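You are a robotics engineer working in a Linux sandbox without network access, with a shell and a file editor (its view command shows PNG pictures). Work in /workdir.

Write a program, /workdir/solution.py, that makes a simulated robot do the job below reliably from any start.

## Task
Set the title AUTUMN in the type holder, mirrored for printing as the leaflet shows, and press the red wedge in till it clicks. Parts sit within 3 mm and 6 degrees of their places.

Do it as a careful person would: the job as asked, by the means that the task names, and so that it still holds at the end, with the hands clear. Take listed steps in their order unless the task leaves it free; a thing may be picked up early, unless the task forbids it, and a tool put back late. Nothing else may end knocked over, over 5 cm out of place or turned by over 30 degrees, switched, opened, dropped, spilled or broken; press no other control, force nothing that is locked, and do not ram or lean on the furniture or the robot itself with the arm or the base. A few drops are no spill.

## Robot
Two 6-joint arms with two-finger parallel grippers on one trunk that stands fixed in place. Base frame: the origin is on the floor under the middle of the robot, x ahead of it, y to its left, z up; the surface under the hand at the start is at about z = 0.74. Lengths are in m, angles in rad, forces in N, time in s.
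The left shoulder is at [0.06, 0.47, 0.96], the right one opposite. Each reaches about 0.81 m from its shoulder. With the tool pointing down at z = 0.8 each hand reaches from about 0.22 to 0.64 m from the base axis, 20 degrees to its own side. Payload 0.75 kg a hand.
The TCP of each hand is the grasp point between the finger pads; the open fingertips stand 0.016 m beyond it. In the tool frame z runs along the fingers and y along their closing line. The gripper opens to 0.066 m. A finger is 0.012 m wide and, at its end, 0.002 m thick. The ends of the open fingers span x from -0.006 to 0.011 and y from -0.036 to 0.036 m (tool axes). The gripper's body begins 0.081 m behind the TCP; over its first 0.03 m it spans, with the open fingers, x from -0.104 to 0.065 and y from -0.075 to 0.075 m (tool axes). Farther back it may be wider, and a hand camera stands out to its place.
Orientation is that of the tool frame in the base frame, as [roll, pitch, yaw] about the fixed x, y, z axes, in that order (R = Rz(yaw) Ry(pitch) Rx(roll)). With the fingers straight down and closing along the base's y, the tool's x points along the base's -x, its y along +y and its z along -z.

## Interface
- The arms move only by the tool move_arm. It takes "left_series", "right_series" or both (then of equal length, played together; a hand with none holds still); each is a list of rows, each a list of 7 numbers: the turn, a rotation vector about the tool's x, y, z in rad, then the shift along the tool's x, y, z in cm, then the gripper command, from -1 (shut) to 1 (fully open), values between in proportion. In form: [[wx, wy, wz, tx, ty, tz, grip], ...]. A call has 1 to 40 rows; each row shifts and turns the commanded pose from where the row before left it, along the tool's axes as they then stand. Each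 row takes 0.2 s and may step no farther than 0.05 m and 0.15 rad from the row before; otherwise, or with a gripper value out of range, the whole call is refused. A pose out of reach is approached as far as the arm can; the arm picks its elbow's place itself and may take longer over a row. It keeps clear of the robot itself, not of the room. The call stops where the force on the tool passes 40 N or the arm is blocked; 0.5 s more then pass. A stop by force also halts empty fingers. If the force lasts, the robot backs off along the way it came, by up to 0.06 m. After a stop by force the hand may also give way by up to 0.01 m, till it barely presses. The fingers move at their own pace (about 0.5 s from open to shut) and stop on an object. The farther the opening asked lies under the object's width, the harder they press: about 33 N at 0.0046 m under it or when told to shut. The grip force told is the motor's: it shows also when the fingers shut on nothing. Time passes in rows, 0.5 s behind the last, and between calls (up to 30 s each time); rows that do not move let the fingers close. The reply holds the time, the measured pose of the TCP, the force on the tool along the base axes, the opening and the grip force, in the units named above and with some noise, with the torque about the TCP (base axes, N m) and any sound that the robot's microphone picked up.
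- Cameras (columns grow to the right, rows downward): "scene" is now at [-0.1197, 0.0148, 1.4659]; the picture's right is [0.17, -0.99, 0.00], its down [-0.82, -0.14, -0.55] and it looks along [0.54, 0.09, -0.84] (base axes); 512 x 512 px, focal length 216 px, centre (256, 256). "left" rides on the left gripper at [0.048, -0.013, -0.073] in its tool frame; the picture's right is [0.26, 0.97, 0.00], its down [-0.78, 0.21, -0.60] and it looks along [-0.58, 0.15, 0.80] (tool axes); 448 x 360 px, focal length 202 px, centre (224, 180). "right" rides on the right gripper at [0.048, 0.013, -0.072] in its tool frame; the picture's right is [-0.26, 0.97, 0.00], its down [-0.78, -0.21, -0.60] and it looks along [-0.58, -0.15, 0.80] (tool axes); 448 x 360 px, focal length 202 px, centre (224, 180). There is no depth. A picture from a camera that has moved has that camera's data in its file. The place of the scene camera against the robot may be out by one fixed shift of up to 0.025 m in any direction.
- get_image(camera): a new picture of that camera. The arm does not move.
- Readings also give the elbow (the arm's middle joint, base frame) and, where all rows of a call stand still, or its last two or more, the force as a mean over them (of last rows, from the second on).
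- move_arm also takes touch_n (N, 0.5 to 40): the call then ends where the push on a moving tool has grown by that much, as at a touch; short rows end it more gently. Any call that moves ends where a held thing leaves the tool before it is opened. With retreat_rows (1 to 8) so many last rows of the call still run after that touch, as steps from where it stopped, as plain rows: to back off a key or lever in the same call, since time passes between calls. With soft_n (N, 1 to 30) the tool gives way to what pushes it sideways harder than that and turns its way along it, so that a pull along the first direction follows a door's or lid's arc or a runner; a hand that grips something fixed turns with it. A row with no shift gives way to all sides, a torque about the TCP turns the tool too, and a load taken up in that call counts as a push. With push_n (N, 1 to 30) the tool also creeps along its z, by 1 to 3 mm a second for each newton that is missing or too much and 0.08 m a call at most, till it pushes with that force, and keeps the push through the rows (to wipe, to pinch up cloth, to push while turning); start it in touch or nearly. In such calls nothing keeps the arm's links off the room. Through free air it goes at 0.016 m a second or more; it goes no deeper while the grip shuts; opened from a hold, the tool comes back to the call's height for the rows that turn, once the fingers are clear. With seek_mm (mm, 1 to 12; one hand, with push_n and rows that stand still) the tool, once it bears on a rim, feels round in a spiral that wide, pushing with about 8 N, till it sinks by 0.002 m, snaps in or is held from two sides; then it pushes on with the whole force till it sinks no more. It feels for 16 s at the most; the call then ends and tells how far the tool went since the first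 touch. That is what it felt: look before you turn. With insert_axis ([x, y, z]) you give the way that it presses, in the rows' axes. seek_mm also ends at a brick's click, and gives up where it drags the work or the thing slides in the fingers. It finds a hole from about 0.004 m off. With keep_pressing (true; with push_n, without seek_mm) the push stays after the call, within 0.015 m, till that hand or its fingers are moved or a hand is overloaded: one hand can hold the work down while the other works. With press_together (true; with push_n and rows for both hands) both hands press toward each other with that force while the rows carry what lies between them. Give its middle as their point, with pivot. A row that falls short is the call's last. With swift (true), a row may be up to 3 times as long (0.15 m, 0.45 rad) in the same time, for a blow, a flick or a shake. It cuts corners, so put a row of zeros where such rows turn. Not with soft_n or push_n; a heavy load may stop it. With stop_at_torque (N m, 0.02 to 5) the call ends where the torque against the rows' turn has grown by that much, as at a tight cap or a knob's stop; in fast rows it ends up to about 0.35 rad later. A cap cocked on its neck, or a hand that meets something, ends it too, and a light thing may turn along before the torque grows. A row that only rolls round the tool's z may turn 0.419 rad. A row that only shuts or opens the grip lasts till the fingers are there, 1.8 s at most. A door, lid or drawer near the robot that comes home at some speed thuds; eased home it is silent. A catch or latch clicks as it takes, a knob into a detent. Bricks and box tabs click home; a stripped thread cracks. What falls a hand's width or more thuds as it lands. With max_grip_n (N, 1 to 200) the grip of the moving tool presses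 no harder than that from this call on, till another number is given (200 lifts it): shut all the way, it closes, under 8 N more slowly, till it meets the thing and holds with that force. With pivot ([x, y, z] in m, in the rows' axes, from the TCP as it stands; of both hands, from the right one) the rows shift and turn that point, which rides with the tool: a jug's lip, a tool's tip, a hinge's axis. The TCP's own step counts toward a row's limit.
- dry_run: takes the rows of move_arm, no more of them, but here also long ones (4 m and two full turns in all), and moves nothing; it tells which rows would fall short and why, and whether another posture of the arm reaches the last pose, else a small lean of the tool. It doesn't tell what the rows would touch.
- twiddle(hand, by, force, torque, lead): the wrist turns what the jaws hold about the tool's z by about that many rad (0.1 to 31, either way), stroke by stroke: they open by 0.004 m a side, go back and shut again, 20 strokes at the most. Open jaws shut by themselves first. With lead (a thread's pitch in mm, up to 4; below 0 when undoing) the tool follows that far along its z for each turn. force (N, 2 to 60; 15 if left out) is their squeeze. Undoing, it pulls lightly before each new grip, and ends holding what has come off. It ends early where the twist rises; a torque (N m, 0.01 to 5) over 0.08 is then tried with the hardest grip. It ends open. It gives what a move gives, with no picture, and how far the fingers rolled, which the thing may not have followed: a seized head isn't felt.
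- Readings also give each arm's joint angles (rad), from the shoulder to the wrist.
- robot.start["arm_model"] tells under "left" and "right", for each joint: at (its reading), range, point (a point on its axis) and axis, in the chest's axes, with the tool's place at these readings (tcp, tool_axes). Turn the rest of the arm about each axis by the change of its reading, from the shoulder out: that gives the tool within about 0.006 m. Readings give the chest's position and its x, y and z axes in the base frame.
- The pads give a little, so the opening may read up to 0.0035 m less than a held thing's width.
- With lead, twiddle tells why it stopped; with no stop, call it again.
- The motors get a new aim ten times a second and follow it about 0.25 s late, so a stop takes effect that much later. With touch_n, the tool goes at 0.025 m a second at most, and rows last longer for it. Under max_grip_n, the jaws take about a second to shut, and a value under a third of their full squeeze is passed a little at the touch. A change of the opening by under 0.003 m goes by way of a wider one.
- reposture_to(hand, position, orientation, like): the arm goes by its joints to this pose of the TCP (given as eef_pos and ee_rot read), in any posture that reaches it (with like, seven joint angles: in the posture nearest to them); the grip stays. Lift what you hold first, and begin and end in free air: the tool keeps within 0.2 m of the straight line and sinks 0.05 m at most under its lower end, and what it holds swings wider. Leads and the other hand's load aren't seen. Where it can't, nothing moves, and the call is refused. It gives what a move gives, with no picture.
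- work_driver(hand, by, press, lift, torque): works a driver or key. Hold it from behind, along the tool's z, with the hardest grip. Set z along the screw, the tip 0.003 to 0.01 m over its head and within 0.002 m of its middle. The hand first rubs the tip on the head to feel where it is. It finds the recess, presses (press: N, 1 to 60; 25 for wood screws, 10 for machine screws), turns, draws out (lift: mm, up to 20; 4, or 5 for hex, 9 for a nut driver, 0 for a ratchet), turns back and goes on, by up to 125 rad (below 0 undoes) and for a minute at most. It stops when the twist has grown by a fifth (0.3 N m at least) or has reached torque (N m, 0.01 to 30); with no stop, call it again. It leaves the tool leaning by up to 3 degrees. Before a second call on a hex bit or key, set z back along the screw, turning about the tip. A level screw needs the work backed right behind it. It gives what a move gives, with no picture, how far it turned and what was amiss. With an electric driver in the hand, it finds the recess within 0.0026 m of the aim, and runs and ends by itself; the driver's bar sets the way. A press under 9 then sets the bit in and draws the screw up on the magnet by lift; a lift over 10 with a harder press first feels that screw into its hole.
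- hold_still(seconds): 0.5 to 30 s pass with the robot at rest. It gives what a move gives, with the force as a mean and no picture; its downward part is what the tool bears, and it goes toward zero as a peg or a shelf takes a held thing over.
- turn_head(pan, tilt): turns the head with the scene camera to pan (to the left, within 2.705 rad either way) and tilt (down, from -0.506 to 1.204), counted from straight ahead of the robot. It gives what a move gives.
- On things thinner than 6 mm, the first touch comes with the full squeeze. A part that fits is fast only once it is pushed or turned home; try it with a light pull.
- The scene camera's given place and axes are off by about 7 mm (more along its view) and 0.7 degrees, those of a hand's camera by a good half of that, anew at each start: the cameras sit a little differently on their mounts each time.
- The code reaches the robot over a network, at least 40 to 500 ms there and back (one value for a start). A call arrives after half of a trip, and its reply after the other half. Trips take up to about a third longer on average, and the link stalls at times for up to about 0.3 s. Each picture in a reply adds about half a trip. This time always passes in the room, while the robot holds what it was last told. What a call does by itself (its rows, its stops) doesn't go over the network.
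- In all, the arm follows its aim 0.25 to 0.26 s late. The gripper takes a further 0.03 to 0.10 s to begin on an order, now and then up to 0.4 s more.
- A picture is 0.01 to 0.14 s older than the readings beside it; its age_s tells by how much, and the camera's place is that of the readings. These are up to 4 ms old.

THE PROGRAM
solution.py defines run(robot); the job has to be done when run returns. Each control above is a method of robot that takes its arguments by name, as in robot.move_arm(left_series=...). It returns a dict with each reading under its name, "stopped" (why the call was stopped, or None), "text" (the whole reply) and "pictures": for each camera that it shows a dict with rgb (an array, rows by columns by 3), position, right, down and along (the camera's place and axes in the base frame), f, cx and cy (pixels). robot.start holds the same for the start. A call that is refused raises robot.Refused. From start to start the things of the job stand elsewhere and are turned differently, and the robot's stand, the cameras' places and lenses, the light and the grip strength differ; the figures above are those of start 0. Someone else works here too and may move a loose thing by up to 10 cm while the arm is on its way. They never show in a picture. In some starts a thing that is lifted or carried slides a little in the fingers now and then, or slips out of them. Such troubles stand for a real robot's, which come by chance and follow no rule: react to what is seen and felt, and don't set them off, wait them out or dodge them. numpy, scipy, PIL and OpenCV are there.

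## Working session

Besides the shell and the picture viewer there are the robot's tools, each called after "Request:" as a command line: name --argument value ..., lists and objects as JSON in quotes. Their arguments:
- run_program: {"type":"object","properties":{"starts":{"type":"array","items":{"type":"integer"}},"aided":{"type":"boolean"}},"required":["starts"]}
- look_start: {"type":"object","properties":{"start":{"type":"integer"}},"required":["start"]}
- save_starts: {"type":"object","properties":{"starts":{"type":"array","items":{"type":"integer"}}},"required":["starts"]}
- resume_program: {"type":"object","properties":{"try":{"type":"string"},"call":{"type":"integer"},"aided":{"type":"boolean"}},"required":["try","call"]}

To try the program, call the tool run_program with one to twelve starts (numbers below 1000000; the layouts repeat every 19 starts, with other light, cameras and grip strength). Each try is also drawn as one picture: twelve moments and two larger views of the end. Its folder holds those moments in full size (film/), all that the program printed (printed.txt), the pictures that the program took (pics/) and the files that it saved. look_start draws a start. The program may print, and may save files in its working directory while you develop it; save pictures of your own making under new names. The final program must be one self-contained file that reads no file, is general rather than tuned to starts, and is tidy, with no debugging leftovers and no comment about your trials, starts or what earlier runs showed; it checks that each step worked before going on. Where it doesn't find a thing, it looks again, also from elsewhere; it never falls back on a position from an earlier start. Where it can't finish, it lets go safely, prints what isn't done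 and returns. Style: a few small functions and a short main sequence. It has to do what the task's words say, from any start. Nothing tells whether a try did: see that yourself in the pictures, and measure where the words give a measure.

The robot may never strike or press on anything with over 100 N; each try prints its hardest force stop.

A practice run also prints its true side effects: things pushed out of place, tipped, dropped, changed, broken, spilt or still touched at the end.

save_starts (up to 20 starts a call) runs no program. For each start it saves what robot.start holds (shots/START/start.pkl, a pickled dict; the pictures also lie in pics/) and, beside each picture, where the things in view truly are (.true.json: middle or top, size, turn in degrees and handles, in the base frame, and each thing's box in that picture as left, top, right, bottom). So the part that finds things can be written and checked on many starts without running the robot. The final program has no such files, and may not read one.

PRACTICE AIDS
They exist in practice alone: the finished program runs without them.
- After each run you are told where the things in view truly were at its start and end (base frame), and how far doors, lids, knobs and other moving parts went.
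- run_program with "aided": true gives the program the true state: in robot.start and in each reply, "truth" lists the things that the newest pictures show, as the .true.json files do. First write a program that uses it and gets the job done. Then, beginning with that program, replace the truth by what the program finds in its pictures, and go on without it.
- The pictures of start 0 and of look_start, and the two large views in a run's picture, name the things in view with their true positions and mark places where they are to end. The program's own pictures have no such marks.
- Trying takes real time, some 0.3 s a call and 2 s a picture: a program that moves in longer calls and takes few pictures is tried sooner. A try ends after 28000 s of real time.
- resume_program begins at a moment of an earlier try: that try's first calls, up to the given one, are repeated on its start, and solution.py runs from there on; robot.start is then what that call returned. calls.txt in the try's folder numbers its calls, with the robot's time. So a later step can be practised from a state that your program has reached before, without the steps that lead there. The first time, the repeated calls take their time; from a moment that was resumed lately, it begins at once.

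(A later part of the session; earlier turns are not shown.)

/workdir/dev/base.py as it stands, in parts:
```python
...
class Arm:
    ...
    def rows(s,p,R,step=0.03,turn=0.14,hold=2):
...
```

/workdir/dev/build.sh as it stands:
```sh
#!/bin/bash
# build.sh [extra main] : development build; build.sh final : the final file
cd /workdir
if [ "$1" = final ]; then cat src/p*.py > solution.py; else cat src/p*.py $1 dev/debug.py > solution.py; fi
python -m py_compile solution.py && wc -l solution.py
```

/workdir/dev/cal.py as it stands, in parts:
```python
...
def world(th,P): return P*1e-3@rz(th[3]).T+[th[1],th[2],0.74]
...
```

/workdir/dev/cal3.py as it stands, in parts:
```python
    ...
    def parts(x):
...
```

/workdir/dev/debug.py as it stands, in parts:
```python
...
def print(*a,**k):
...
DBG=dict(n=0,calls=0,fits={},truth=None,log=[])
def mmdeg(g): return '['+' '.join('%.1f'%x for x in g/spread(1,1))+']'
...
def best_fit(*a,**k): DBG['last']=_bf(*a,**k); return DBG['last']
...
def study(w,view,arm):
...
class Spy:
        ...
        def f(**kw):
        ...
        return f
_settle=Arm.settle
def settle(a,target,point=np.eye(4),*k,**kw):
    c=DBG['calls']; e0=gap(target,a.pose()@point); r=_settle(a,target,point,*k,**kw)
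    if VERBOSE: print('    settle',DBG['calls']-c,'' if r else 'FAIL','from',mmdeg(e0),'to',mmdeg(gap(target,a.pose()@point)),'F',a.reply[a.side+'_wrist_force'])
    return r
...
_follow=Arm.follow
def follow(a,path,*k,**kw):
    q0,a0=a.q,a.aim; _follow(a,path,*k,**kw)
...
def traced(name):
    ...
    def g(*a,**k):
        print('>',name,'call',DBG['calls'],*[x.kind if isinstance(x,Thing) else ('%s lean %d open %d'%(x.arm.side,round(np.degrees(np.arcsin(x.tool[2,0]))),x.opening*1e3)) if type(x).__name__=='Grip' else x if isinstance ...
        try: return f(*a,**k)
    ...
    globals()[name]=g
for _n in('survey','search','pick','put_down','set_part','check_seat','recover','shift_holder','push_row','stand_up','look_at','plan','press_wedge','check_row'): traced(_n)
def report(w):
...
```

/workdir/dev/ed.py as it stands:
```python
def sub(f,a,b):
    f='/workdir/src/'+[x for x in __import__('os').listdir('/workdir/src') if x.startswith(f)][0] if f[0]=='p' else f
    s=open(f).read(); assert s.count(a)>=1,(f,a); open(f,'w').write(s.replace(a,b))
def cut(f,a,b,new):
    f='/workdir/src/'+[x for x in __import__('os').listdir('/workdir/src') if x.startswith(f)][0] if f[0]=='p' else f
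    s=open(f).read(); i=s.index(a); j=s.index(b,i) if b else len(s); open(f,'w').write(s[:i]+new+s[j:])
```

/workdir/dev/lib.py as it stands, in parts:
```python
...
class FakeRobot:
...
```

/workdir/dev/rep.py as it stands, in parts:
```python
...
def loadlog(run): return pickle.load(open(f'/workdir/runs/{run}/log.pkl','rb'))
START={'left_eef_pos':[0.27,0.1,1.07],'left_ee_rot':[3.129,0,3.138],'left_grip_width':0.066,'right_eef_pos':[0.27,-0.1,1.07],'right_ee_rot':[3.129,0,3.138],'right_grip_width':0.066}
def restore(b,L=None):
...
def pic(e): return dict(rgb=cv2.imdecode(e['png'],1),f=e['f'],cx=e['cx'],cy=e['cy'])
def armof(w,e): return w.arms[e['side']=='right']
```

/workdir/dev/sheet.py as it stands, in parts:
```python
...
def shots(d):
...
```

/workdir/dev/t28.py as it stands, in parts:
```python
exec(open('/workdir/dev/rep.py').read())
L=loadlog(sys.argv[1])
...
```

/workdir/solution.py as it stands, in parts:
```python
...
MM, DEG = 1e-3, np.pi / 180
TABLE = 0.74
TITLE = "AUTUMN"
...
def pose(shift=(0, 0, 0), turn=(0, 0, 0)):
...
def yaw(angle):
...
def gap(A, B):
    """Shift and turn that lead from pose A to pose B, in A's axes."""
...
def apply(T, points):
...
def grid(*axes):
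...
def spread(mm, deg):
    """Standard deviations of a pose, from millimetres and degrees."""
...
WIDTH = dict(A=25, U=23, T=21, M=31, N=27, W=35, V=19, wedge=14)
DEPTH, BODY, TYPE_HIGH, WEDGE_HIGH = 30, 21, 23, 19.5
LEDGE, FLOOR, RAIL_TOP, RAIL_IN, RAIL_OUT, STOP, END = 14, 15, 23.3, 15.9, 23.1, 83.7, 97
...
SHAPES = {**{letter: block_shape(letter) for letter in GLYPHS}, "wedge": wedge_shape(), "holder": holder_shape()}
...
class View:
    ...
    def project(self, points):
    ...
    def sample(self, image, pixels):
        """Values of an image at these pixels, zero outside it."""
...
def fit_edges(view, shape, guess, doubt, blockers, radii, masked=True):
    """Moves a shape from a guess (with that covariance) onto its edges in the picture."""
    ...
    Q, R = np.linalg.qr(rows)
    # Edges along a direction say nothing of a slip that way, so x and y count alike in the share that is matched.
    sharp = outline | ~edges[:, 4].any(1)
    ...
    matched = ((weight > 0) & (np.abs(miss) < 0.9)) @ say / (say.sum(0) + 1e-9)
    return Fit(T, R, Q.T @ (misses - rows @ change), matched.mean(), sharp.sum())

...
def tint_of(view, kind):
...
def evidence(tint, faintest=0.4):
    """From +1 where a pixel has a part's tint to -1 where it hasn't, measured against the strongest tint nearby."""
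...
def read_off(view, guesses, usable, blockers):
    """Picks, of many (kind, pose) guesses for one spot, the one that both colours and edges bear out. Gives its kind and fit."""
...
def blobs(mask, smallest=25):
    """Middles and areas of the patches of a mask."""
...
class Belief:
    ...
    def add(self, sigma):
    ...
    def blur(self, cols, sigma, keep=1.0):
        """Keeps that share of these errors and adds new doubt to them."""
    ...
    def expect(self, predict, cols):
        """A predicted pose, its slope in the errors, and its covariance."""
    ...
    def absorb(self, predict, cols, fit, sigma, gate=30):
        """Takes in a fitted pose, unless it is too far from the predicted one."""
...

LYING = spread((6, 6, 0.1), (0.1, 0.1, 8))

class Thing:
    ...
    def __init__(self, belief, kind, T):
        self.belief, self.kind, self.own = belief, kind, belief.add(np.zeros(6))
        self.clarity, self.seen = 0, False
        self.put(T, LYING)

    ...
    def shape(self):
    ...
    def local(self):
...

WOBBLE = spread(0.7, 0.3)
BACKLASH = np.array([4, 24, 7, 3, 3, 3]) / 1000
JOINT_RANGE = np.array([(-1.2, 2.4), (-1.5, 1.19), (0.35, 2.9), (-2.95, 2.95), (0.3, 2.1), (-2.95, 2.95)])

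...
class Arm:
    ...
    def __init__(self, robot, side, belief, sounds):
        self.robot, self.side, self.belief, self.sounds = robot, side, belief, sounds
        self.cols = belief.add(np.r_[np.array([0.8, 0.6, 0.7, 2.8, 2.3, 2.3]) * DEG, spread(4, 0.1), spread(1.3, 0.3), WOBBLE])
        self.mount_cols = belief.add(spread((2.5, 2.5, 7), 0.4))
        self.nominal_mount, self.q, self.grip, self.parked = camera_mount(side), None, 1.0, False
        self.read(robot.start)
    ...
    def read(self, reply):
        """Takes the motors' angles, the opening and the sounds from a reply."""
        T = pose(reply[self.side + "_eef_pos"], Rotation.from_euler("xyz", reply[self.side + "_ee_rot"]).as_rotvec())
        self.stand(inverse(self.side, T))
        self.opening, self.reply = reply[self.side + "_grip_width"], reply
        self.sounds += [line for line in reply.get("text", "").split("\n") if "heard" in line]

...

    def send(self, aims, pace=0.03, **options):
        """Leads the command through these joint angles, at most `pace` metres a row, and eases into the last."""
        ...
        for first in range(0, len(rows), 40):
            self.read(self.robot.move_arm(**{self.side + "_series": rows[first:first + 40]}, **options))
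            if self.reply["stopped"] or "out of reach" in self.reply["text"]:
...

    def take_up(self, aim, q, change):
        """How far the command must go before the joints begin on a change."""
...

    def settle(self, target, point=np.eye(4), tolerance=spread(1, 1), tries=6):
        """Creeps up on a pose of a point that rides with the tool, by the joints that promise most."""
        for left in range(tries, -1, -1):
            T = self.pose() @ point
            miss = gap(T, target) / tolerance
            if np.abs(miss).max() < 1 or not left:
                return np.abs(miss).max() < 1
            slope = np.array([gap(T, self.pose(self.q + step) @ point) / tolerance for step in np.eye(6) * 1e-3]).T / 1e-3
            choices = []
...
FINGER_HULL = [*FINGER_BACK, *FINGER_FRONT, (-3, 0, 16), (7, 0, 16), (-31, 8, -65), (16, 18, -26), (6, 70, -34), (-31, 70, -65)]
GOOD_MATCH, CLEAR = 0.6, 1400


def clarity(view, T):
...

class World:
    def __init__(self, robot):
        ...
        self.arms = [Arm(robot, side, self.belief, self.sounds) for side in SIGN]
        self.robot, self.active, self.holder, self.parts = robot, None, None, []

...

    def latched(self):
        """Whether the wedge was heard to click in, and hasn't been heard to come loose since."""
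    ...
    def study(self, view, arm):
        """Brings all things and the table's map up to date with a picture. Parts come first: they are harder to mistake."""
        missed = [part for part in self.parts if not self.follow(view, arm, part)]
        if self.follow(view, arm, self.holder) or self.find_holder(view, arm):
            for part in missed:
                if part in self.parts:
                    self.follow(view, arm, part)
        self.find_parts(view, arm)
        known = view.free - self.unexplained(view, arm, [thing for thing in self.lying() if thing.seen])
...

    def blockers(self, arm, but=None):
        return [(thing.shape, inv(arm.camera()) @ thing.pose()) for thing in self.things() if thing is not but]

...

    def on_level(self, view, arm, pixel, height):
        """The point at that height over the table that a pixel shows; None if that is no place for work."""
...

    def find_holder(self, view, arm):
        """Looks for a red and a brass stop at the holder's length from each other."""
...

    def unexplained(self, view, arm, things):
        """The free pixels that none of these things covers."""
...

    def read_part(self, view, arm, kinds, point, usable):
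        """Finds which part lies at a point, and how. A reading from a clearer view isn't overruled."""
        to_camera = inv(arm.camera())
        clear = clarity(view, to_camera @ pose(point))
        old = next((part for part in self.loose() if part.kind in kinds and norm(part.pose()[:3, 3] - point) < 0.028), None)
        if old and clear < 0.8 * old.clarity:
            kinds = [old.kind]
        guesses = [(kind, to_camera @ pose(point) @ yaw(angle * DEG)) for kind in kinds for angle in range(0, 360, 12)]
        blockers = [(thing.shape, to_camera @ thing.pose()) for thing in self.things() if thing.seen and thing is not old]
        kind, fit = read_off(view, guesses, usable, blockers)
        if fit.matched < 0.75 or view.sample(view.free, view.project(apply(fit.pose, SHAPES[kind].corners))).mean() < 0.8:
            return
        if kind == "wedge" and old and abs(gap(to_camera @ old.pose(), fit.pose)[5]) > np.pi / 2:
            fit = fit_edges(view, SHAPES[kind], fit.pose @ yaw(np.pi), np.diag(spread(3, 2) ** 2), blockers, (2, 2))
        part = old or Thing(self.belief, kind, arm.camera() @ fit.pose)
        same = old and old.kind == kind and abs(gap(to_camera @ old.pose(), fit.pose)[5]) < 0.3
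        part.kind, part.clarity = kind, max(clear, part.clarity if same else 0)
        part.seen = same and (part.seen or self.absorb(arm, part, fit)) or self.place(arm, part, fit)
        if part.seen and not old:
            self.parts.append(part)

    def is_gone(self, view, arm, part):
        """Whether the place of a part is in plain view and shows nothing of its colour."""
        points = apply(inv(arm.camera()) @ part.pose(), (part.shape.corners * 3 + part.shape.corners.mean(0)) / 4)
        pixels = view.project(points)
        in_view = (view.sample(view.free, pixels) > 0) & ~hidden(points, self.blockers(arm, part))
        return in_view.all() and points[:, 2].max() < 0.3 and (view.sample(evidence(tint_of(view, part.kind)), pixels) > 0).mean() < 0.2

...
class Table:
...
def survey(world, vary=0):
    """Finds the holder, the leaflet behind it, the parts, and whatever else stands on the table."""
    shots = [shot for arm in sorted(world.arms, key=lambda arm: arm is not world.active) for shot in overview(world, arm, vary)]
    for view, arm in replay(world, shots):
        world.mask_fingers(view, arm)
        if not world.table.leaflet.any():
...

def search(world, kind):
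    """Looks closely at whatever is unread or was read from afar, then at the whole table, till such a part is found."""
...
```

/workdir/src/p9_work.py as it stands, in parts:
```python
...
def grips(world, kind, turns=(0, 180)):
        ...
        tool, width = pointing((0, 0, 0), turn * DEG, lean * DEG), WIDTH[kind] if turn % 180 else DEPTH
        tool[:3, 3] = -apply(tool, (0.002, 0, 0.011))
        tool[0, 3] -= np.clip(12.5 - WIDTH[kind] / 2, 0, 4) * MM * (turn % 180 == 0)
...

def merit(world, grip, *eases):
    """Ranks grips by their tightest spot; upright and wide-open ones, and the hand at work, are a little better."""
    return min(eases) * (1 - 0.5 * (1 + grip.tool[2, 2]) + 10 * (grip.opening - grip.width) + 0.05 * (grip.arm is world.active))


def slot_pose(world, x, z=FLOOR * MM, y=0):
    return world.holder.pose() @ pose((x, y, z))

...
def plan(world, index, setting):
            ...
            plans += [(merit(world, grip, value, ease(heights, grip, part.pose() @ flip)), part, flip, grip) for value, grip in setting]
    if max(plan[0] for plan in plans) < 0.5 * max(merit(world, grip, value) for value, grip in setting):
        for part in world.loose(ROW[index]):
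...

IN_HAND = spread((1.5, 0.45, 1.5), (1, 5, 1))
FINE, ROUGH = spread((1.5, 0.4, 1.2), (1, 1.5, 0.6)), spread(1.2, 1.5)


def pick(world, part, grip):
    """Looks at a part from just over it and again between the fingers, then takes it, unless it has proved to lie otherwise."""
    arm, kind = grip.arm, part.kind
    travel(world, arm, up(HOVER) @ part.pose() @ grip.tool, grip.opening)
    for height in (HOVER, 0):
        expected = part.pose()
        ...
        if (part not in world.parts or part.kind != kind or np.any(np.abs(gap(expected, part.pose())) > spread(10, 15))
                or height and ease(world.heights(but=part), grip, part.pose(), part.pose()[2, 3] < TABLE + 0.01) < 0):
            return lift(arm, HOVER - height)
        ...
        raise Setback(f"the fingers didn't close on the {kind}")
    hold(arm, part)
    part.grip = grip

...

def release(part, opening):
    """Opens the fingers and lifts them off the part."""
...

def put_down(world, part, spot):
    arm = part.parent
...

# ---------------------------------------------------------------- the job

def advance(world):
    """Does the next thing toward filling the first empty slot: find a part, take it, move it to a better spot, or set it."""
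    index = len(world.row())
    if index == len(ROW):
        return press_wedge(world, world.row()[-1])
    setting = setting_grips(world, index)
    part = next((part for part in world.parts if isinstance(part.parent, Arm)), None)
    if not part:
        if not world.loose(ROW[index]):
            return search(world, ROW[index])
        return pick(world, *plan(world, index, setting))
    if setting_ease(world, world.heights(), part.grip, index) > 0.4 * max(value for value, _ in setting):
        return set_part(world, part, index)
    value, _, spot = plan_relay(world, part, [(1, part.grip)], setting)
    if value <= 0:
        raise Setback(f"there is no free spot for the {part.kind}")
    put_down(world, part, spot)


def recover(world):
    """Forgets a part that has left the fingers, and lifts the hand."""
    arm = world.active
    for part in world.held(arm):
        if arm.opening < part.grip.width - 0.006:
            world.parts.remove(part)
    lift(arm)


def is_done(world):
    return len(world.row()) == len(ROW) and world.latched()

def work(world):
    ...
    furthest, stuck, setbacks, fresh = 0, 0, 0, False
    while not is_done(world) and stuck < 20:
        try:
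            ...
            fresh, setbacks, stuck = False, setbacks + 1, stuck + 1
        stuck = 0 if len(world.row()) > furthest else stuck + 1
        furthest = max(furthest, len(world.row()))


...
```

```bash
cd /workdir; cat > /tmp/e.py <<'EOF'
exec(open('dev/ed.py').read())
sub('p3','''    # Edges along a direction say nothing of a slip that way, so x and y count alike in the share that is matched.''','''    # Edges along a direction say nothing of a slip that way, so the share that is matched is the worse of x's and y's.''')
sub('p3','matched.mean(), sharp.sum())','matched.min(), sharp.sum())')
sub('p4','''LYING = spread((6, 6, 0.1), (0.1, 0.1, 8))''','''ON_TABLE = spread((100, 100, 0.1), (0.1, 0.1, 30))''')
sub('p4','''        self.clarity, self.seen = 0, False
        self.put(T, LYING)''','''        self.clarity, self.seen, self.grip, self.steady = 0, False, None, False
        self.put(T, ON_TABLE)''')
sub('p5','''WOBBLE = spread(0.7, 0.3)
''','''WOBBLE = spread(0.7, 0.3)
ARM_ERRORS = np.r_[np.array([0.8, 0.6, 0.7, 2.8, 2.3, 2.3]) * DEG, spread(4, 0.1), spread(1.3, 0.3), WOBBLE]    # joints, base, tool
''')
sub('p5','''belief.add(np.r_[np.array([0.8, 0.6, 0.7, 2.8, 2.3, 2.3]) * DEG, spread(4, 0.1), spread(1.3, 0.3), WOBBLE])''','belief.add(ARM_ERRORS)')
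sub('p5','''self.q, self.grip, self.parked = camera_mount(side), None, 1.0, False''','''self.q, self.grip, self.parked, self.tried = camera_mount(side), None, 1.0, False, []''')
sub('p5','''        self.opening, self.reply = reply[self.side + "_grip_width"], reply
''','''        self.opening, self.force = reply[self.side + "_grip_width"], np.array(reply[self.side + "_wrist_force"])
''')
sub('p5','''the opening and the sounds''','''the opening, the force and the sounds''')
cut('p5','''            self.read(self.robot.move_arm(''','''    def take_up(''','''            reply = self.robot.move_arm(**{self.side + "_series": rows[first:first + 40]})
            self.read(reply)
            if reply["stopped"] or "out of reach" in reply["text"]:
                self.begin_anew()
                raise Setback(f"the {self.side} arm was stopped: {reply['stopped'] or 'out of reach'}")

''')
sub('p5','def send(self, aims, pace=0.03, **options):','def send(self, aims, pace=0.03):')
sub('p5','''tolerance=spread(1, 1), tries=6):
        """Creeps up on a pose of a point that rides with the tool, by the joints that promise most."""
        for left in range(tries, -1, -1):
            T = self.pose() @ point
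            miss = gap(T, target) / tolerance
            if np.abs(miss).max() < 1 or not left:
                return np.abs(miss).max() < 1
''','''tolerance=spread(1, 1), tries=6, force=12):
        """Creeps up on a pose of a point that rides with the tool, by the joints that promise most, unless it presses down too hard."""
        for _ in range(tries):
            T = self.pose() @ point
            miss = gap(T, target) / tolerance
            if np.abs(miss).max() < 1 or self.force[2] > force and target[2, 3] < T[2, 3]:
                return
''')
sub('p5','def settle(self, target, point=np.eye(4), tolerance=spread(1, 1),','def settle(self, target, point, tolerance,')

cut('p6','    def follow(','    def on_level(','''    def expected(self, arm, thing):
        """A thing's pose in the arm's camera with its covariance, and whether that is sure enough to look for it there."""
        guess, _, doubt = self.belief.expect(*self.observation(arm, thing))
        return guess, doubt, np.trace(doubt[:3, :3]) < (10 * MM) ** 2

    def follow(self, view, arm, thing):
        """Measures a known thing near where it is expected."""
        thing.seen = False
        if view.sample(np.ones_like(view.free), view.project(apply(inv(arm.camera()) @ thing.pose(), thing.shape.corners))).any():
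            guess, doubt, sure = self.expected(arm, thing)
            if sure:
                fit = best_fit(view, thing.shape, guess, doubt, self.blockers(arm, thing), thing.parent is not arm)
                thing.seen = fit.matched > GOOD_MATCH and fit.count > (10 if thing.parent is arm else 20) and self.absorb(arm, thing, fit)
        return thing.seen

    def find_in_hand(self, view, arm, part):
        """Looks for a held part that has slid or turned between the pads."""
        starts = [pose(PAD + (x * MM, 0, z * MM), (0, turn * DEG, 0)) @ pose(-PAD) @ part.local()
                  for x, z, turn in grid((-5, 0, 5), (-4, 0, 4, 8), range(-45, 46, 15))]
        doubt = np.diag(spread(3, (1, 8, 1)) ** 2)
        fit = max((fit_edges(view, part.shape, inv(arm.mount()) @ T, doubt, [], (5, 4, 3, 2, 2), False) for T in starts), key=lambda fit: fit.matched)
        if fit.matched > GOOD_MATCH and fit.count > 10:
            hold(arm, part, arm.mount() @ fit.pose)
            part.seen = self.absorb(arm, part, fit)

''')
cut('p6','    def find_holder(','    def unexplained(','''    def holder_guesses(self, view, arm):
        """Poses of the holder that suit a red and a brass patch at its length from each other, or else one such patch."""
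        ends = [[point for middle, _ in blobs(mask * view.free) if (point := self.on_level(view, arm, middle, 0.021)) is not None]
                for mask in (view.redness > 0.35, (view.redness < -0.07) & (view.warmth > 0.4))]
        eye, length = arm.camera()[:3, 3], (STOP + END) * MM
        for red, brass in itertools.product(*ends):
            if abs(norm(brass - red) / length - 1) < 0.2:
                middle = eye + ((red + brass) / 2 - eye) * length / norm(brass - red)
                yield pose(middle - (0, 0, 0.021)) @ yaw(np.arctan2(*(brass - red)[1::-1]))
        for x, points in zip((-length / 2, length / 2), ends if self.holder else ()):
            for shift in (point - apply(self.holder.pose(), (x, 0, 0.021)) for point in points):
                if norm(shift) < 0.04:
                    yield pose(shift) @ self.holder.pose()

    def find_holder(self, view, arm):
        for guess in self.holder_guesses(view, arm):
            inside = [(part.shape, inv(arm.camera()) @ guess @ part.local()) for part in self.row()]
            fit = best_fit(view, SHAPES["holder"], inv(arm.camera()) @ guess, np.diag(spread(5, 4) ** 2), inside + self.blockers(arm, held=True))
            if fit.matched > 0.7 and fit.count > 60:
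                known, self.holder = self.holder, self.holder or Thing(self.belief, "holder", guess)
                self.holder.seen = known and self.absorb(arm, known, fit) or self.place(arm, self.holder, fit)
                return self.holder.seen
        return False

    def place(self, arm, thing, fit):
        """Takes a thing as lying on the table where a fit shows it."""
        thing.put(on_table(arm.camera() @ fit.pose), ON_TABLE)
        return self.absorb(arm, thing, fit)

''')
sub('p6','''    def blockers(self, arm, but=None):
        return [(thing.shape, inv(arm.camera()) @ thing.pose()) for thing in self.things() if thing is not but]''','''    def blockers(self, arm, but=None, held=False):
        return [(thing.shape, inv(arm.camera()) @ thing.pose()) for thing in (self.held(arm) if held else self.things()) if thing is not but]''')
sub('p6','''        missed = [part for part in self.parts if not self.follow(view, arm, part)]
''','''        for part in self.held(arm):
            if not self.follow(view, arm, part):
                self.find_in_hand(view, arm, part)
        missed = [part for part in self.lying() if part is not self.holder and not self.follow(view, arm, part)]
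''')
sub('p6','''                if part in self.parts:
                    self.follow(view, arm, part)
        self.find_parts''','''                self.follow(view, arm, part)
        self.find_parts''')
cut('p6','    def read_part(','        points = apply(inv(arm.camera()) @ part.pose(), (part.shape.corners * 3','''    def read_part(self, view, arm, kinds, point, usable):
        """Finds which part lies at a point, and how. A reading from a clearer view isn't overruled."""
        to_camera = inv(arm.camera())
        clear = clarity(view, to_camera @ pose(point))
        old = next((part for part in self.loose() if part.kind in kinds and norm(part.pose()[:2, 3] - point[:2]) < 0.024), None)
        if old and clear < 0.8 * old.clarity:
            kinds = [old.kind]
        guesses = [(kind, to_camera @ pose(point) @ yaw(angle * DEG)) for kind in kinds for angle in range(0, 360, 12)]
        blockers = [(thing.shape, to_camera @ thing.pose()) for thing in self.things() if thing.seen and thing is not old]
        kind, fit = read_off(view, guesses, usable, blockers)
        if fit.matched < 0.7 or view.sample(view.free, view.project(apply(fit.pose, SHAPES[kind].corners))).mean() < 0.8:
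            return
        for part in self.loose(kind):
            if kind == "wedge" and abs(gap(to_camera @ part.pose(), fit.pose)[5]) > np.pi / 2:
                part.base = part.base @ yaw(np.pi)
            if (part is old or not part.seen) and self.absorb(arm, part, fit):
                part.seen, part.clarity = True, max(clear, part.clarity)
                return
        part = old or Thing(self.belief, kind, np.eye(4))
        part.kind, part.clarity, part.seen = kind, clear, self.place(arm, part, fit)
        if part.seen and not old:
            self.parts.append(part)

    def is_gone(self, view, arm, part):
        """Whether the place of a part is in plain view and shows nothing of its colour."""
''')
sub('p6','''        return in_view.all() and points[:, 2].max() < 0.3 and (view.sample(evidence(tint_of(view, part.kind)), pixels) > 0).mean() < 0.2''',
'''        tinted = view.sample(evidence(tint_of(view, part.kind)), pixels) > 0
        return in_view.all() and points[:, 2].max() < 0.3 and tinted.mean() < 0.2 and self.expected(arm, part)[2]''')
sub('p6','''class World:''','''def on_table(T):
    return pose((T[0, 3], T[1, 3], TABLE)) @ yaw(np.arctan2(T[1, 0], T[0, 0]))


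def hold(arm, part, T):
    """Takes a part as held at this pose in the tool's frame, but squared up between the pads."""
    axis = T[:3, np.abs(T[1, :3]).argmax()]
    middle = apply(T, (0, 0, 0.015))
    part.put(pose(middle * (1, 0, 1), np.cross(axis * np.sign(axis[1]), (0, 1, 0))) @ pose(-middle) @ T, IN_HAND, arm)


class World:''')
sub('p6','''GOOD_MATCH, CLEAR = 0.6, 1400
''','''GOOD_MATCH, CLEAR = 0.6, 1400
PAD, IN_HAND = np.array([0.002, 0, 0.011]), spread((1.5, 0.45, 1.5), (1, 5, 1))
''')
sub('p6','''    def latched(self):''','''    def forget(self):
        """Drops what was learnt of the arms and the table, in case it was wrong. The row and what is held stay known."""
        self.table, self.parts = Table(), [part for part in self.parts if part.parent]
        for arm in self.arms:
            self.belief.blur(arm.cols, ARM_ERRORS, keep=0)
        if self.holder:
            self.holder.put(self.holder.pose(), ON_TABLE)

    def latched(self):''')
sub('p6','self.robot, self.active, self.holder, self.parts = robot, None, None, []','self.robot, self.active, self.holder, self.parts, self.row_checked = robot, None, None, [], True')
cut('p8','''    for view, arm in replay(world, shots):
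        world.mask_fingers''','def search(','''    world.forget()
    found = False
    for view, arm in replay(world, shots):
        world.mask_fingers(view, arm)
        found |= bool(world.find_holder(view, arm))
    if not found:
        raise Setback("the holder isn't to be seen")
    world.table.find_leaflet([(view, arm.camera()) for view, arm in replay(world, shots)], world.holder.pose()[:3, 3])
    for view, arm in replay(world, shots):
        world.study(view, arm)


''')
sub('p8','''"""Finds the holder, the leaflet behind it, the parts, and whatever else stands on the table."""''','''"""Finds afresh the holder, the leaflet behind it, the parts, and whatever else stands on the table."""''')
sub('p9','-apply(tool, (0.002, 0, 0.011))','-apply(tool, PAD)')
cut('p9','def merit(','def slot_pose(','''def merit(world, grip, *eases):
    """Ranks grips by their tightest spot. Better are upright and wide-open ones, a steep view, the hand at work, and untried ones."""
    bonus = -0.5 * (1 + grip.tool[2, 2]) + 10 * (grip.opening - grip.width) + min(grip.tool[2, 0] + 0.17, 0) + 0.05 * (grip.arm is world.active)
    return min(eases) * (1 + bonus) * 0.7 ** sum(np.abs(tool - grip.tool).max() < 0.2 for tool in grip.arm.tried)


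''')
cut('p9','IN_HAND = spread','def pick(','''FINE, ROUGH = spread((1.5, 0.4, 1.2), (1, 1.5, 0.6)), spread(1.2, 1.5)


''')
sub('p9','''    arm, kind = grip.arm, part.kind
    travel(''','''    arm, kind = grip.arm, part.kind
    arm.tried.append(grip.tool)
    travel(''')
sub('p9',"ease(world.heights(but=part), grip, part.pose(), part.pose()[2, 3] < TABLE + 0.01) < 0","ease(world.heights(but=part), grip, part.pose()) < 0")
cut('p9','''    hold(arm, part)
''','def release(','''    hold(arm, part, inv(arm.pose()) @ part.pose())
    part.grip, part.steady = grip, True


def watch(world, part, slide=1.0):
    """Measures how the held part sits in the fingers: it is steady if it shows there much as it was taken."""
    world.belief.blur(part.own, IN_HAND * (1, 0.2, 1, 0.2, 1, 0.2) * slide)
    world.look(part.parent)
    part.steady = part.seen and np.all(np.abs(gap(inv(part.grip.tool), part.local())) < spread(5, 15))


def carry(world, part, T):
    travel(world, part.parent, T @ inv(part.local()))
    watch(world, part)


''')
cut('p9','def put_down(','# ---------------------------------------------------------------- the job','''def put_down(world, part, setting):
    """Puts the held part on a free spot, from where one of the setting grips can take it."""
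    arm, grip = part.parent, part.grip._replace(tool=inv(part.local()))
    value, _, spot = plan_relay(world, part, [(1, grip)], setting)
    if value <= 0:
        raise Setback(f"there is no free spot for the {part.kind}")
    carry(world, part, up(HOVER + 0.004) @ spot)
    if ease(world.heights(), grip, spot) < 0:
        return
    arm.settle(up(0.007) @ spot, part.local(), spread(3, 1.5))
    arm.settle(spot, part.local(), spread((3, 3, 1), (1.5, 1.5, 3)), 3)
    release(part, grip.opening)
    part.put(on_table(part.pose()), spread((2, 2, 0.1), (0.1, 0.1, 3)))


def check_entry(world, part):
    world.belief.blur(world.holder.own, spread((0.3, 0.3, 0), (0, 0, 0.2)))
    watch(world, part, 0.3)
    if not part.steady or not any(thing.seen for thing in world.row() + [world.holder]):
        raise Setback(f"the {part.kind} and the holder don't both show where they should")


def enter(world, part, x):
    """Lowers the held part between the rails; where it lands on one, tries again a little to the side."""
    arm, side = part.parent, 0
    arm.settle(slot_pose(world, x, 0.042), part.local(), spread(2, 2))
    check_entry(world, part)
    for aside in (0, 0.4, 0.8, 0, -0.5, 1.2, -1):
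        arm.settle(slot_pose(world, x, (RAIL_TOP + 4) * MM, side * aside * MM), part.local(), FINE * 1.5)
        check_entry(world, part)
        arm.settle(slot_pose(world, x, (RAIL_TOP + 2) * MM, side * aside * MM), part.local(), FINE)
        sag = arm.sag
        arm.settle(slot_pose(world, x, (RAIL_TOP - 4) * MM, side * aside * MM), part.local(), FINE * 1.5, 3)
        check_entry(world, part)
        _, y, z = gap(world.holder.pose(), part.pose())[:3]
        if z < (RAIL_TOP - 2) * MM:
            return sag
        side = side or -np.sign(y)
    raise Setback(f"the {part.kind} doesn't go between the rails")


def row_end(world):
    """Where the row ends along the holder."""
    return min([STOP * MM] + [part.local()[0, 3] - WIDTH[part.kind] * MM / 2 for part in world.row()])


def set_part(world, part, index):
    """Brings the held part over the holder; from there puts it in clear of the row, slides it up to it and lets go."""
    arm, half, is_block = part.parent, WIDTH[part.kind] * MM / 2, part.kind != "wedge"
    x = max(row_end(world) - half - 0.007, (row_end(world) - STOP * MM) / 2)
    if norm(gap(slot_pose(world, x, 0.053), part.pose())[:3]) > 0.018:
        return carry(world, part, slot_pose(world, x, 0.053))
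    sag = enter(world, part, x)
    x = SLOTS[index]
    arm.settle(slot_pose(world, x, (FLOOR + 2 - is_block) * MM), part.local(), spread((0.7, 1.2, 1.5), 1.5), 5)
    arm.relax(sag)
    x = gap(world.holder.pose(), part.pose())[0]
    release(part, 0.04)
    part.put(pose((x, 0, FLOOR * MM)), spread(1, 1), world.holder)
    world.row_checked = False


def poke(world, start, end):
    """Moves the shut fingertips by steps from one point (x, z) of the holder to another, till it clicks or the force grows."""
    heights, way = world.heights(), np.subtract(end, start) / norm(np.subtract(end, start))
    ways = [grip._replace(tool=up(-TIP_HEIGHT) @ grip.tool, opening=0) for grip in grips(world, "wedge", (90, 270))]
    grip = max(ways, key=lambda grip: merit(world, grip, ease(heights, grip, slot_pose(world, *end), False)))
    arm, tip, latched = grip.arm, inv(grip.tool), world.latched()
    arm.tried.append(grip.tool)
    travel(world, arm, slot_pose(world, start[0], 0.06) @ grip.tool, 0.04)
    world.look(arm)
    if not any(thing.seen for thing in world.row() + [world.holder]):
        raise Setback("the holder doesn't show where it should")
    arm.set_opening(0)
    arm.settle(slot_pose(world, start[0], 0.045), tip, ROUGH)
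    arm.settle(slot_pose(world, *start), tip, ROUGH)
    sag = arm.sag
    for _ in range(16):
        left = (end - gap(world.holder.pose(), arm.pose() @ tip)[[0, 2]]) @ way
        if left > 0.5 * MM and arm.force[2] < 25 and world.latched() == latched:
            arm.settle(slot_pose(world, *(end - way * max(left - 0.003, 0))), tip, spread((0.4, 2, 0.4), 2), 1, 25)
    arm.relax(sag)
    lift(arm)
    world.row_checked = False


def press_down(world, part):
    top = FLOOR + (WEDGE_HIGH - 4 if part.kind == "wedge" else TYPE_HIGH)
    x = part.local()[0, 3] - MM * (part.kind == "wedge")
    poke(world, (x, 0.045), (x, (top - 1) * MM))


def check_row(world):
    """Looks at the row from above. Presses down what stands proud or doesn't show, and pushes up what has stayed behind."""
    unseen = world.row()
    world.belief.blur(world.holder.own, spread((1.5, 1.5, 0), (0, 0, 0.7)))
    for vary in range(3):
        if unseen:
            for part in unseen:
                world.belief.blur(part.own, spread((2, 0.5, 1), 2) * (1 + vary))
            look_at(world, np.mean([part.pose()[:3, 3] for part in unseen], axis=0), 0.16, vary)
            unseen = [part for part in unseen if not part.seen]
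    for part in world.row():
        miss = gap(pose((0, 0, (FLOOR + (part.kind == "wedge")) * MM)), part.local())
        if part in unseen or miss[2] > 2.5 * MM or norm(miss[3:]) > 7 * DEG:
            return press_down(world, part)
    index = len(world.row()) - 1
    if 0 <= index < len(TITLE):
        home = SLOTS[index] - WIDTH[ROW[index]] * MM / 2
        if row_end(world) < home - 0.003:
            return poke(world, (row_end(world) - 0.01, 0.031), (home - 0.004, 0.031))
    world.row_checked = True


''')
cut('p9','def advance(','def is_done(','''def advance(world):
    """Does the next thing: checks the row, presses the wedge, or finds, takes, moves or sets the part for the first empty slot."""
    index = len(world.row())
    part = next((part for part in world.parts if isinstance(part.parent, Arm)), None)
    if not part and not world.row_checked:
        return check_row(world)
    if index == len(ROW):
        return press_down(world, world.row()[-1])
    setting = setting_grips(world, index)
    if not part:
        return pick(world, *plan(world, index, setting)) if world.loose(ROW[index]) else search(world, ROW[index])
    if part.steady and setting_ease(world, world.heights(), part.grip, index) > 0.4 * max(value for value, _ in setting):
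        return set_part(world, part, index)
    put_down(world, part, setting)


def recover(world):
    """Lifts the hand. A part that has left its fingers is forgotten; one that is still there is to be taken anew."""
    arm, world.row_checked = world.active, False
    for part in world.held(arm):
        part.steady = False
        if arm.opening < part.grip.width - 0.006:
            world.parts.remove(part)
    lift(arm)


''')
sub('p9','return len(world.row()) == len(ROW) and world.latched()','return len(world.row()) == len(ROW) and world.latched() and world.row_checked')
sub('p9','''        stuck = 0 if len(world.row()) > furthest else stuck + 1
        furthest = max(furthest, len(world.row()))
''','''        stuck += 1
        if len(world.row()) > furthest:
            furthest, stuck = len(world.row()), 0
            for arm in world.arms:
                arm.tried.clear()
''')
sub('p9','stuck < 20','stuck < 30')
sub('p9','''    if max(plan[0] for plan in plans) < 0.5 * max(merit''','''    if max(plan[0] for plan in plans) < 0.5 * max(merit''')
d='/workdir/dev/debug.py'
sub(d,"'F',a.reply[a.side+'_wrist_force']","'F',a.force")
sub(d,"'' if r else 'FAIL',","'' if np.abs(gap(target,a.pose()@point)/k[0]).max()<1 else 'FAIL',")
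sub(d,"'check_seat',","'poke','press_down','carry',")
sub(d,"DBG['calls'],*[x.kind","DBG['calls'],*[np.array(x)*1e3 if type(x) is tuple else x.kind")
sub(d,"_settle=Arm.settle","""_cr=check_row
def check_row(w):
    n=DBG['n']; _cr(w)
    print('  row',w.row_checked,*['%s%s'%(p.kind[0],mmdeg(gap(np.eye(4),p.local()))) for p in w.row()])
_fih=World.find_in_hand
def fih(w,view,arm,p):
    T=p.local(); _fih(w,view,arm,p); print('!! find_in_hand look',DBG['n']-1,p.kind,p.seen,mmdeg(gap(T,p.local())))
World.find_in_hand=fih
_settle=Arm.settle""")
sub('/workdir/dev/rep.py',"'right_grip_width':0.066}","'right_grip_width':0.066,'left_wrist_force':[0,0,0],'right_wrist_force':[0,0,0]}")
EOF
python /tmp/e.py && dev/build.sh; python --version; python -m pyflakes solution.py 2>/dev/null | head; sed -n '/^def pick/,/^def watch/p' src/p9_work.py
```

```text
1458 solution.py
Python 3.13.15
def pick(world, part, grip):
    """Looks at a part from just over it and again between the fingers, then takes it, unless it has proved to lie otherwise."""
    arm, kind = grip.arm, part.kind
    arm.tried.append(grip.tool)
    travel(world, arm, up(HOVER) @ part.pose() @ grip.tool, grip.opening)
    for height in (HOVER, 0):
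        expected = part.pose()
        world.look(arm)
        if height and not part.seen and part in world.parts:
            world.parts.remove(part)
        if (part not in world.parts or part.kind != kind or np.any(np.abs(gap(expected, part.pose())) > spread(10, 15))
                or height and ease(world.heights(but=part), grip, part.pose()) < 0):
            return lift(arm, HOVER - height)
        if height:
            arm.settle(up(0.02) @ part.pose(), inv(grip.tool), spread(2.5, 3))
        arm.settle(part.pose(), inv(grip.tool), ROUGH * (1.5 if height else 1))
    arm.set_opening(0)
    if abs(arm.opening + 0.0015 - grip.width) > 0.004:
        arm.set_opening(grip.opening)
        raise Setback(f"the fingers didn't close on the {kind}")
    hold(arm, part, inv(arm.pose()) @ part.pose())
    part.grip, part.steady = grip, True


def watch(world, part, slide=1.0):
```

```bash
cd /workdir; cat > /tmp/e.py <<'EOF'
exec(open('dev/ed.py').read())
sub('p9','world.belief.blur(part.own, spread((2, 0.5, 1), 2) * (1 + vary))','part.put(part.local(), spread((2, 0.7, 1), 2) * (1 + vary), world.holder)')
sub('p9','stuck < 30','stuck < 40')
EOF
python /tmp/e.py; dev/build.sh; cat > dev/t30.py <<'EOF'
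# replay the first survey of runs from scratch; compare with the truth
exec(open('/workdir/dev/rep.py').read())
for run in sys.argv[1:]:
    L=loadlog(run); w=World(FakeRobot(START)); shots=[]; we=restore(L['log'][0]['before'])
    for e in L['log'][:6]:
        a0=armof(restore(e['before']),e); shots.append(Shot(View(pic(e)),armof(w,e),a0.q,a0.opening))
    it=iter([shots[:3],shots[3:]])
    def overview(world,arm,vary):
        s=next(it); both=copy.copy(s[0].view); both.rgb=np.maximum(s[0].view.rgb,s[-1].view.rgb); s[0].arm.opening=0.066; world.measure_fingers(both,s[0].arm); return s
    t0=time.time()
    try: survey(w)
    except Setback as x: print(run,x); continue
    s=''; tr=L['log'][5]['truth'] or []
    for e in L['log'][:6]: tr=tr+(e['truth'] or [])
    for t in w.things():
        T=t.pose(); nm='type holder' if t.kind=='holder' else 'locking wedge' if t.kind=='wedge' else f'letter-{t.kind.lower()} type block'
        c=[x for x in tr if x['name']==nm]
        if not c: s+=' ?'+t.kind; continue
        c=min(c,key=lambda x:norm(T[:2,3]-x['centre'][:2])); dy=(np.degrees(np.arctan2(T[1,0],T[0,0]))-c['yaw']+180)%360-180
        s+=' %s(%d %d%s)'%(t.kind[0],*((T[:2,3]-c['centre'][:2])*1e3).round(),' YAW%d'%dy if abs(dy)>8 and not(t.kind=='wedge' and abs(dy)>172) else '')
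    print(run,'%ds'%(time.time()-t0),s,flush=True)
EOF
(python dev/t30.py 018_start9 018_start0 018_start3 018_start4 018_start7 018_start8 018_start10 & python dev/t30.py 018_start13 017_start1 017_start2 017_start5 017_start11 017_start12 017_start14; wait)
```

```text
1458 solution.py
018_start13 5s  U(0 -3) A(0 -1) T(0 -2) N(1 -1) V(0 -2) W(-1 -3) U(1 -5) M(2 -7) w(0 -5) h(1 -2)
018_start9 5s  W(-13 -4) N(-10 -2) U(-10 -4) w(-9 -3) A(-13 -5) V(-12 -5) M(-13 -7) U(-15 -7) T(-15 -7) h(-12 -6)
017_start1 5s  V(-1 -2) A(0 1) N(2 -1) w(0 -2) W(-2 -2) M(-3 -5) T(-2 -5) U(-2 -6) U(-3 -7) h(-1 -4)
018_start0 6s  U(-3 -5) V(-3 -5) N(-2 -4) A(-3 -2) w(-3 -5) W(-3 -5) T(-3 -7) U(-3 -7) M(-2 -7) h(-2 -6)
017_start2 7s  W(-7 -5) U(-6 -1) A(-5 -2) w(-4 -1) N(-6 -7) V(-6 -4) U(-6 -6) M(-6 -7) T(-4 -9) h(-7 -5)
018_start3 6s  N(-22 7) V(-23 4) w(-21 8) U(-22 6) W(-25 3) M(-26 1) A(-24 1) T(-26 0) U(-28 -1) h(-22 0)
018_start4 6s  W(-18 -5) T(-21 -2) N(-23 -2) M(-22 -1) A(-23 -2) w(-17 -7) V(-20 -4) U(-16 -5) U(-12 -6) h(-19 -5)
017_start5 7s  W(-6 -1) U(-7 1) A(-7 3) N(-7 0) V(-6 1) w(-3 1) M(-4 0) T(-4 0) U(-2 -1) h(-7 2)
018_start7 the holder isn't to be seen
018_start8 6s  A(-3 4) V(-4 2) N(-4 3) w(-3 4) T(-3 3) U(-2 3) W(-5 1) M(-6 -2) U(-7 -2) h(-5 -1)
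017_start11 7s  W(-7 1) N(-8 4) U(-6 1) A(-7 3) V(-7 2) T(-6 -1) M(-6 -1) w(-7 1) U(-5 2) h(-7 3)
018_start10 6s  V(2 1) N(2 2) U(3 2) w(1 0) W(1 1) T(2 6) A(4 3) U(5 4) M(1 -2) h(1 -1)
017_start12 6s  W(2 -6) A(4 -3) V(3 -6) N(6 -4) T(2 -7) M(1 -10) w(6 -1) U(-1 -8) U(0 -12) h(4 -6)
017_start14 6s  W(-7 -6) N(-6 -3) A(-5 -4) T(-7 -7) U(-7 -7) M(-7 -8) U(-5 -8) w(-6 -8) V(-6 -5) h(-6 -5)
```

```bash
cd /workdir; cat >> dev/t30.py <<'EOF'
    if len(sys.argv)<4:
        for a in w.arms:
            e=w.belief.x[a.cols]; sd=np.sqrt(np.diag(w.belief.P))[a.cols]; print(' ',a.side,'joints',(e[:6]/DEG).round(1),(sd[:6]/DEG).round(1),'base',(e[6:12]/spread(1,1)).round(1),(sd[6:9]/MM).round(1),'tool',(e[12:18]/spread(1,1)).round(1),'mount',(w.belief.x[a.mount_cols]/spread(1,1)).round(1))
EOF
sed -i 's/^for run in sys.argv\[1:\]:/if len(sys.argv)<4:\n    _ab=World.absorb\n    def ab(w,arm,t,fit):\n        p=arm.pose(); r=_ab(w,arm,t,fit); print("   abs",arm.side,t.kind,r,"%.2f"%fit.matched,((arm.pose()-p)[:3,3]*1e3).round(1)); return r\n    World.absorb=ab\n    _bf=best_fit\n    def best_fit(v,s,*a):\n        f=_bf(v,s,*a)\n        if s is SHAPES["holder"]: print("   holder fit %.2f %d"%(f.matched,f.count))\n        return f\nfor run in sys.argv[1:]:/' dev/t30.py; python dev/t30.py 018_start3 | head -40;  python dev/t30.py 018_start7 | head
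```

```text
   holder fit 0.40 259
   holder fit 0.79 178
   abs right holder True 0.79 [-10.3   0.7  -5. ]
   holder fit 0.71 199
   abs right holder False 0.71 [0. 0. 0.]
   abs right holder False 0.71 [0. 0. 0.]
   abs left N True 0.94 [-4.   9.5  3.1]
   abs left V True 1.00 [ 2.7 -1.4  2. ]
   abs left wedge True 0.92 [0.7 0.6 0.9]
   abs left N True 0.87 [-0.2  1.8 -2.5]
   abs left V True 0.95 [ 0.2 -0.3  0.7]
   abs left wedge True 1.00 [0.1 0.2 0.4]
   abs left N True 0.99 [-5.1  1.8 -0.3]
   abs left U True 0.98 [ 0.9 -0.  -0.1]
   abs left wedge True 1.00 [ 0.8 -0.6  0.2]
   holder fit 0.64 174
   holder fit 0.76 71
   abs right holder True 0.76 [-2.3  0.5  0.7]
   abs right W True 0.81 [-2.3 -3.6  4.5]
   abs right M True 0.91 [ 0.3 -0.5 -0. ]
   abs right V True 0.95 [ 7.8 -7.1  1.8]
   abs right V True 0.71 [ 0. -0.  0.]
   abs right U True 0.95 [-1.3  0.3 -0.2]
   abs right W True 1.00 [-0.2 -0.1  0. ]
   holder fit 0.78 172
   abs right holder True 0.78 [ 0.  -0.3 -0.8]
   abs right A True 0.88 [ 0.1  0.1 -0.3]
   abs right T True 0.89 [-0.2  0.1  0.6]
   abs right T True 0.77 [-1.9  2.6 -0.1]
   holder fit 0.52 179
   holder fit 0.71 199
   abs right holder False 0.71 [0. 0. 0.]
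   abs right holder False 0.71 [0. 0. 0.]
   abs right U False 0.73 [0. 0. 0.]
   abs right U True 0.73 [ 0.2 -0.   1.7]
018_start3 6s  N(-22 7) V(-23 4) w(-21 8) U(-22 6) W(-25 3) M(-26 1) A(-24 1) T(-26 0) U(-28 -1) h(-22 0)
  left joints [ 1.3 -0.3  0.3 -1.7  3.3 -3.3] [0.5 0.5 0.6 0.7 0.8 0.7] base [-1.5  2.4  3.6 -0.  -0.  -0. ] [3.8 3.6 3.2] tool [ 0.7  0.3 -0.5  0.   0.1  0.1] mount [ 1.5 -2.1 -6.   0.2 -0.1  0.2]
  right joints [ 0.3 -0.1  0.1  1.   3.4  1.1] [0.5 0.4 0.6 0.5 0.7 0.7] base [ 1.6 -2.4  2.3  0.   0.   0. ] [3.8 3.6 3.2] tool [ 0.2 -0.  -0.6 -0.1  0.2  0. ] mount [-3.3 -2.4  0.2  0.3 -0.1  0.2]
   holder fit 0.69 194
   holder fit 0.37 139
   holder fit 0.37 103
018_start7 the holder isn't to be seen
```

```bash
cd /workdir; cat > dev/t31.py <<'EOF'
# holder finding on survey pictures with an uncalibrated camera
exec(open('/workdir/dev/rep.py').read())
ims=[];names=[]
for run in sys.argv[1:]:
    L=loadlog(run); we=restore(L['end'])
    for e in L['log'][:6]:
        w0=restore(e['before']); a0=armof(w0,e); w=World(FakeRobot(START)); a=armof(w,e); a.q=a0.q; a.opening=a0.opening
        w.belief.x[a.mount_cols]=w0.belief.x[a0.mount_cols]; v=View(pic(e))
        for s in (-1,1): v.cover(apply(inv(a.mount()),finger_points(FINGER_HULL,a.opening,s)*MM),3)
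        for g in w.holder_guesses(v,a):
            G=inv(a.camera())@g; f=best_fit(v,SHAPES['holder'],G,np.diag(spread(5,4)**2),[])
            Tt=inv(armof(we,e).camera(a.q))@w0.holder.pose() if 0 else inv(armof(we,e).camera(a.q))@we.holder.pose()
            ft=best_fit(v,SHAPES['holder'],Tt,np.diag(spread(1.5,0.5)**2),[])
            d=gap(ft.pose,G)/spread(1,1)
            if np.abs(d[:2]).max()>30: continue
            print(run,e['n'],'%.2f true %.2f'%(f.matched,ft.matched),'guess off',d.round(1),'fit off',(gap(ft.pose,f.pose)/spread(1,1)).round(1))
EOF
python dev/t31.py 018_start3 018_start7 018_start4 018_start0 018_start9 018_start8 018_start10 018_start13
```

```text
018_start3 4 0.66 true 0.92 guess off [ 0.3 -3.7  3.6 -1.6 -3.8  1.3] fit off [ 0.7 -7.   6.4  4.  -4.  -1.3]
018_start3 5 0.72 true 0.74 guess off [ 0.1  5.1  2.1 -0.7 -3.4 -3.7] fit off [ 0.1 -5.2  7.1  2.4 -4.9 -3.5]
018_start7 2 0.70 true 0.94 guess off [ 0.9  2.2  1.2 -3.2  2.6  4.1] fit off [-0.1  4.9  2.4 -0.9  1.8  1.1]
018_start4 2 0.78 true 0.99 guess off [ 0.6  5.6 -2.5 -3.2 -1.3  2. ] fit off [-1.6 -3.7  6.   5.8  3.7  2.5]
018_start4 4 0.85 true 0.90 guess off [ 1.5 -5.2  3.2  1.1 -2.3  2.9] fit off [-0.7  1.5 -1.2  1.4  0.9  0.5]
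018_start0 2 0.91 true 0.91 guess off [  3.3   8.2 -11.9  -4.8  -3.3  -1.2] fit off [ 1.7  2.9 -4.2 -0.3 -1.9 -1.4]
018_start0 5 0.96 true 0.98 guess off [-0.4  1.2 -0.3 -0.3 -1.6 -0.4] fit off [ 0.5 -0.5  0.6 -0.2 -0.1 -0.1]
018_start9 2 0.97 true 0.97 guess off [-0.1 -1.1  0.3 -3.9 -0.4 -0. ] fit off [-0.  -0.   0.1 -0.   0.   0. ]
018_start8 5 0.75 true 0.81 guess off [ 0.4  1.  -0.8 -1.2 -0.1  0.4] fit off [-0.   0.2 -0.2  0.3  0.1  0.1]
018_start10 2 0.79 true 0.81 guess off [ 2.  11.2 -8.5  0.4 -0.8  1.6] fit off [ 2.3 -3.2 -5.1  0.7 -2.1 -1.5]
018_start10 5 0.99 true 0.99 guess off [-0.2  3.9 -1.8  2.1 -0.4  0.6] fit off [-0.1  0.6 -0.6  0.3  0.4  0.3]
018_start13 1 0.99 true 0.99 guess off [ 1.   1.8  3.2 -0.4 -2.2  0.2] fit off [-0.  -0.3  0.1 -0.7  0.   0. ]
018_start13 5 0.79 true 0.79 guess off [-1.5 -1.3  2.9 -5.5  0.8  0.1] fit off [ 0.4 -0.5 -0.8 -0.4 -0.3  0.2]
```

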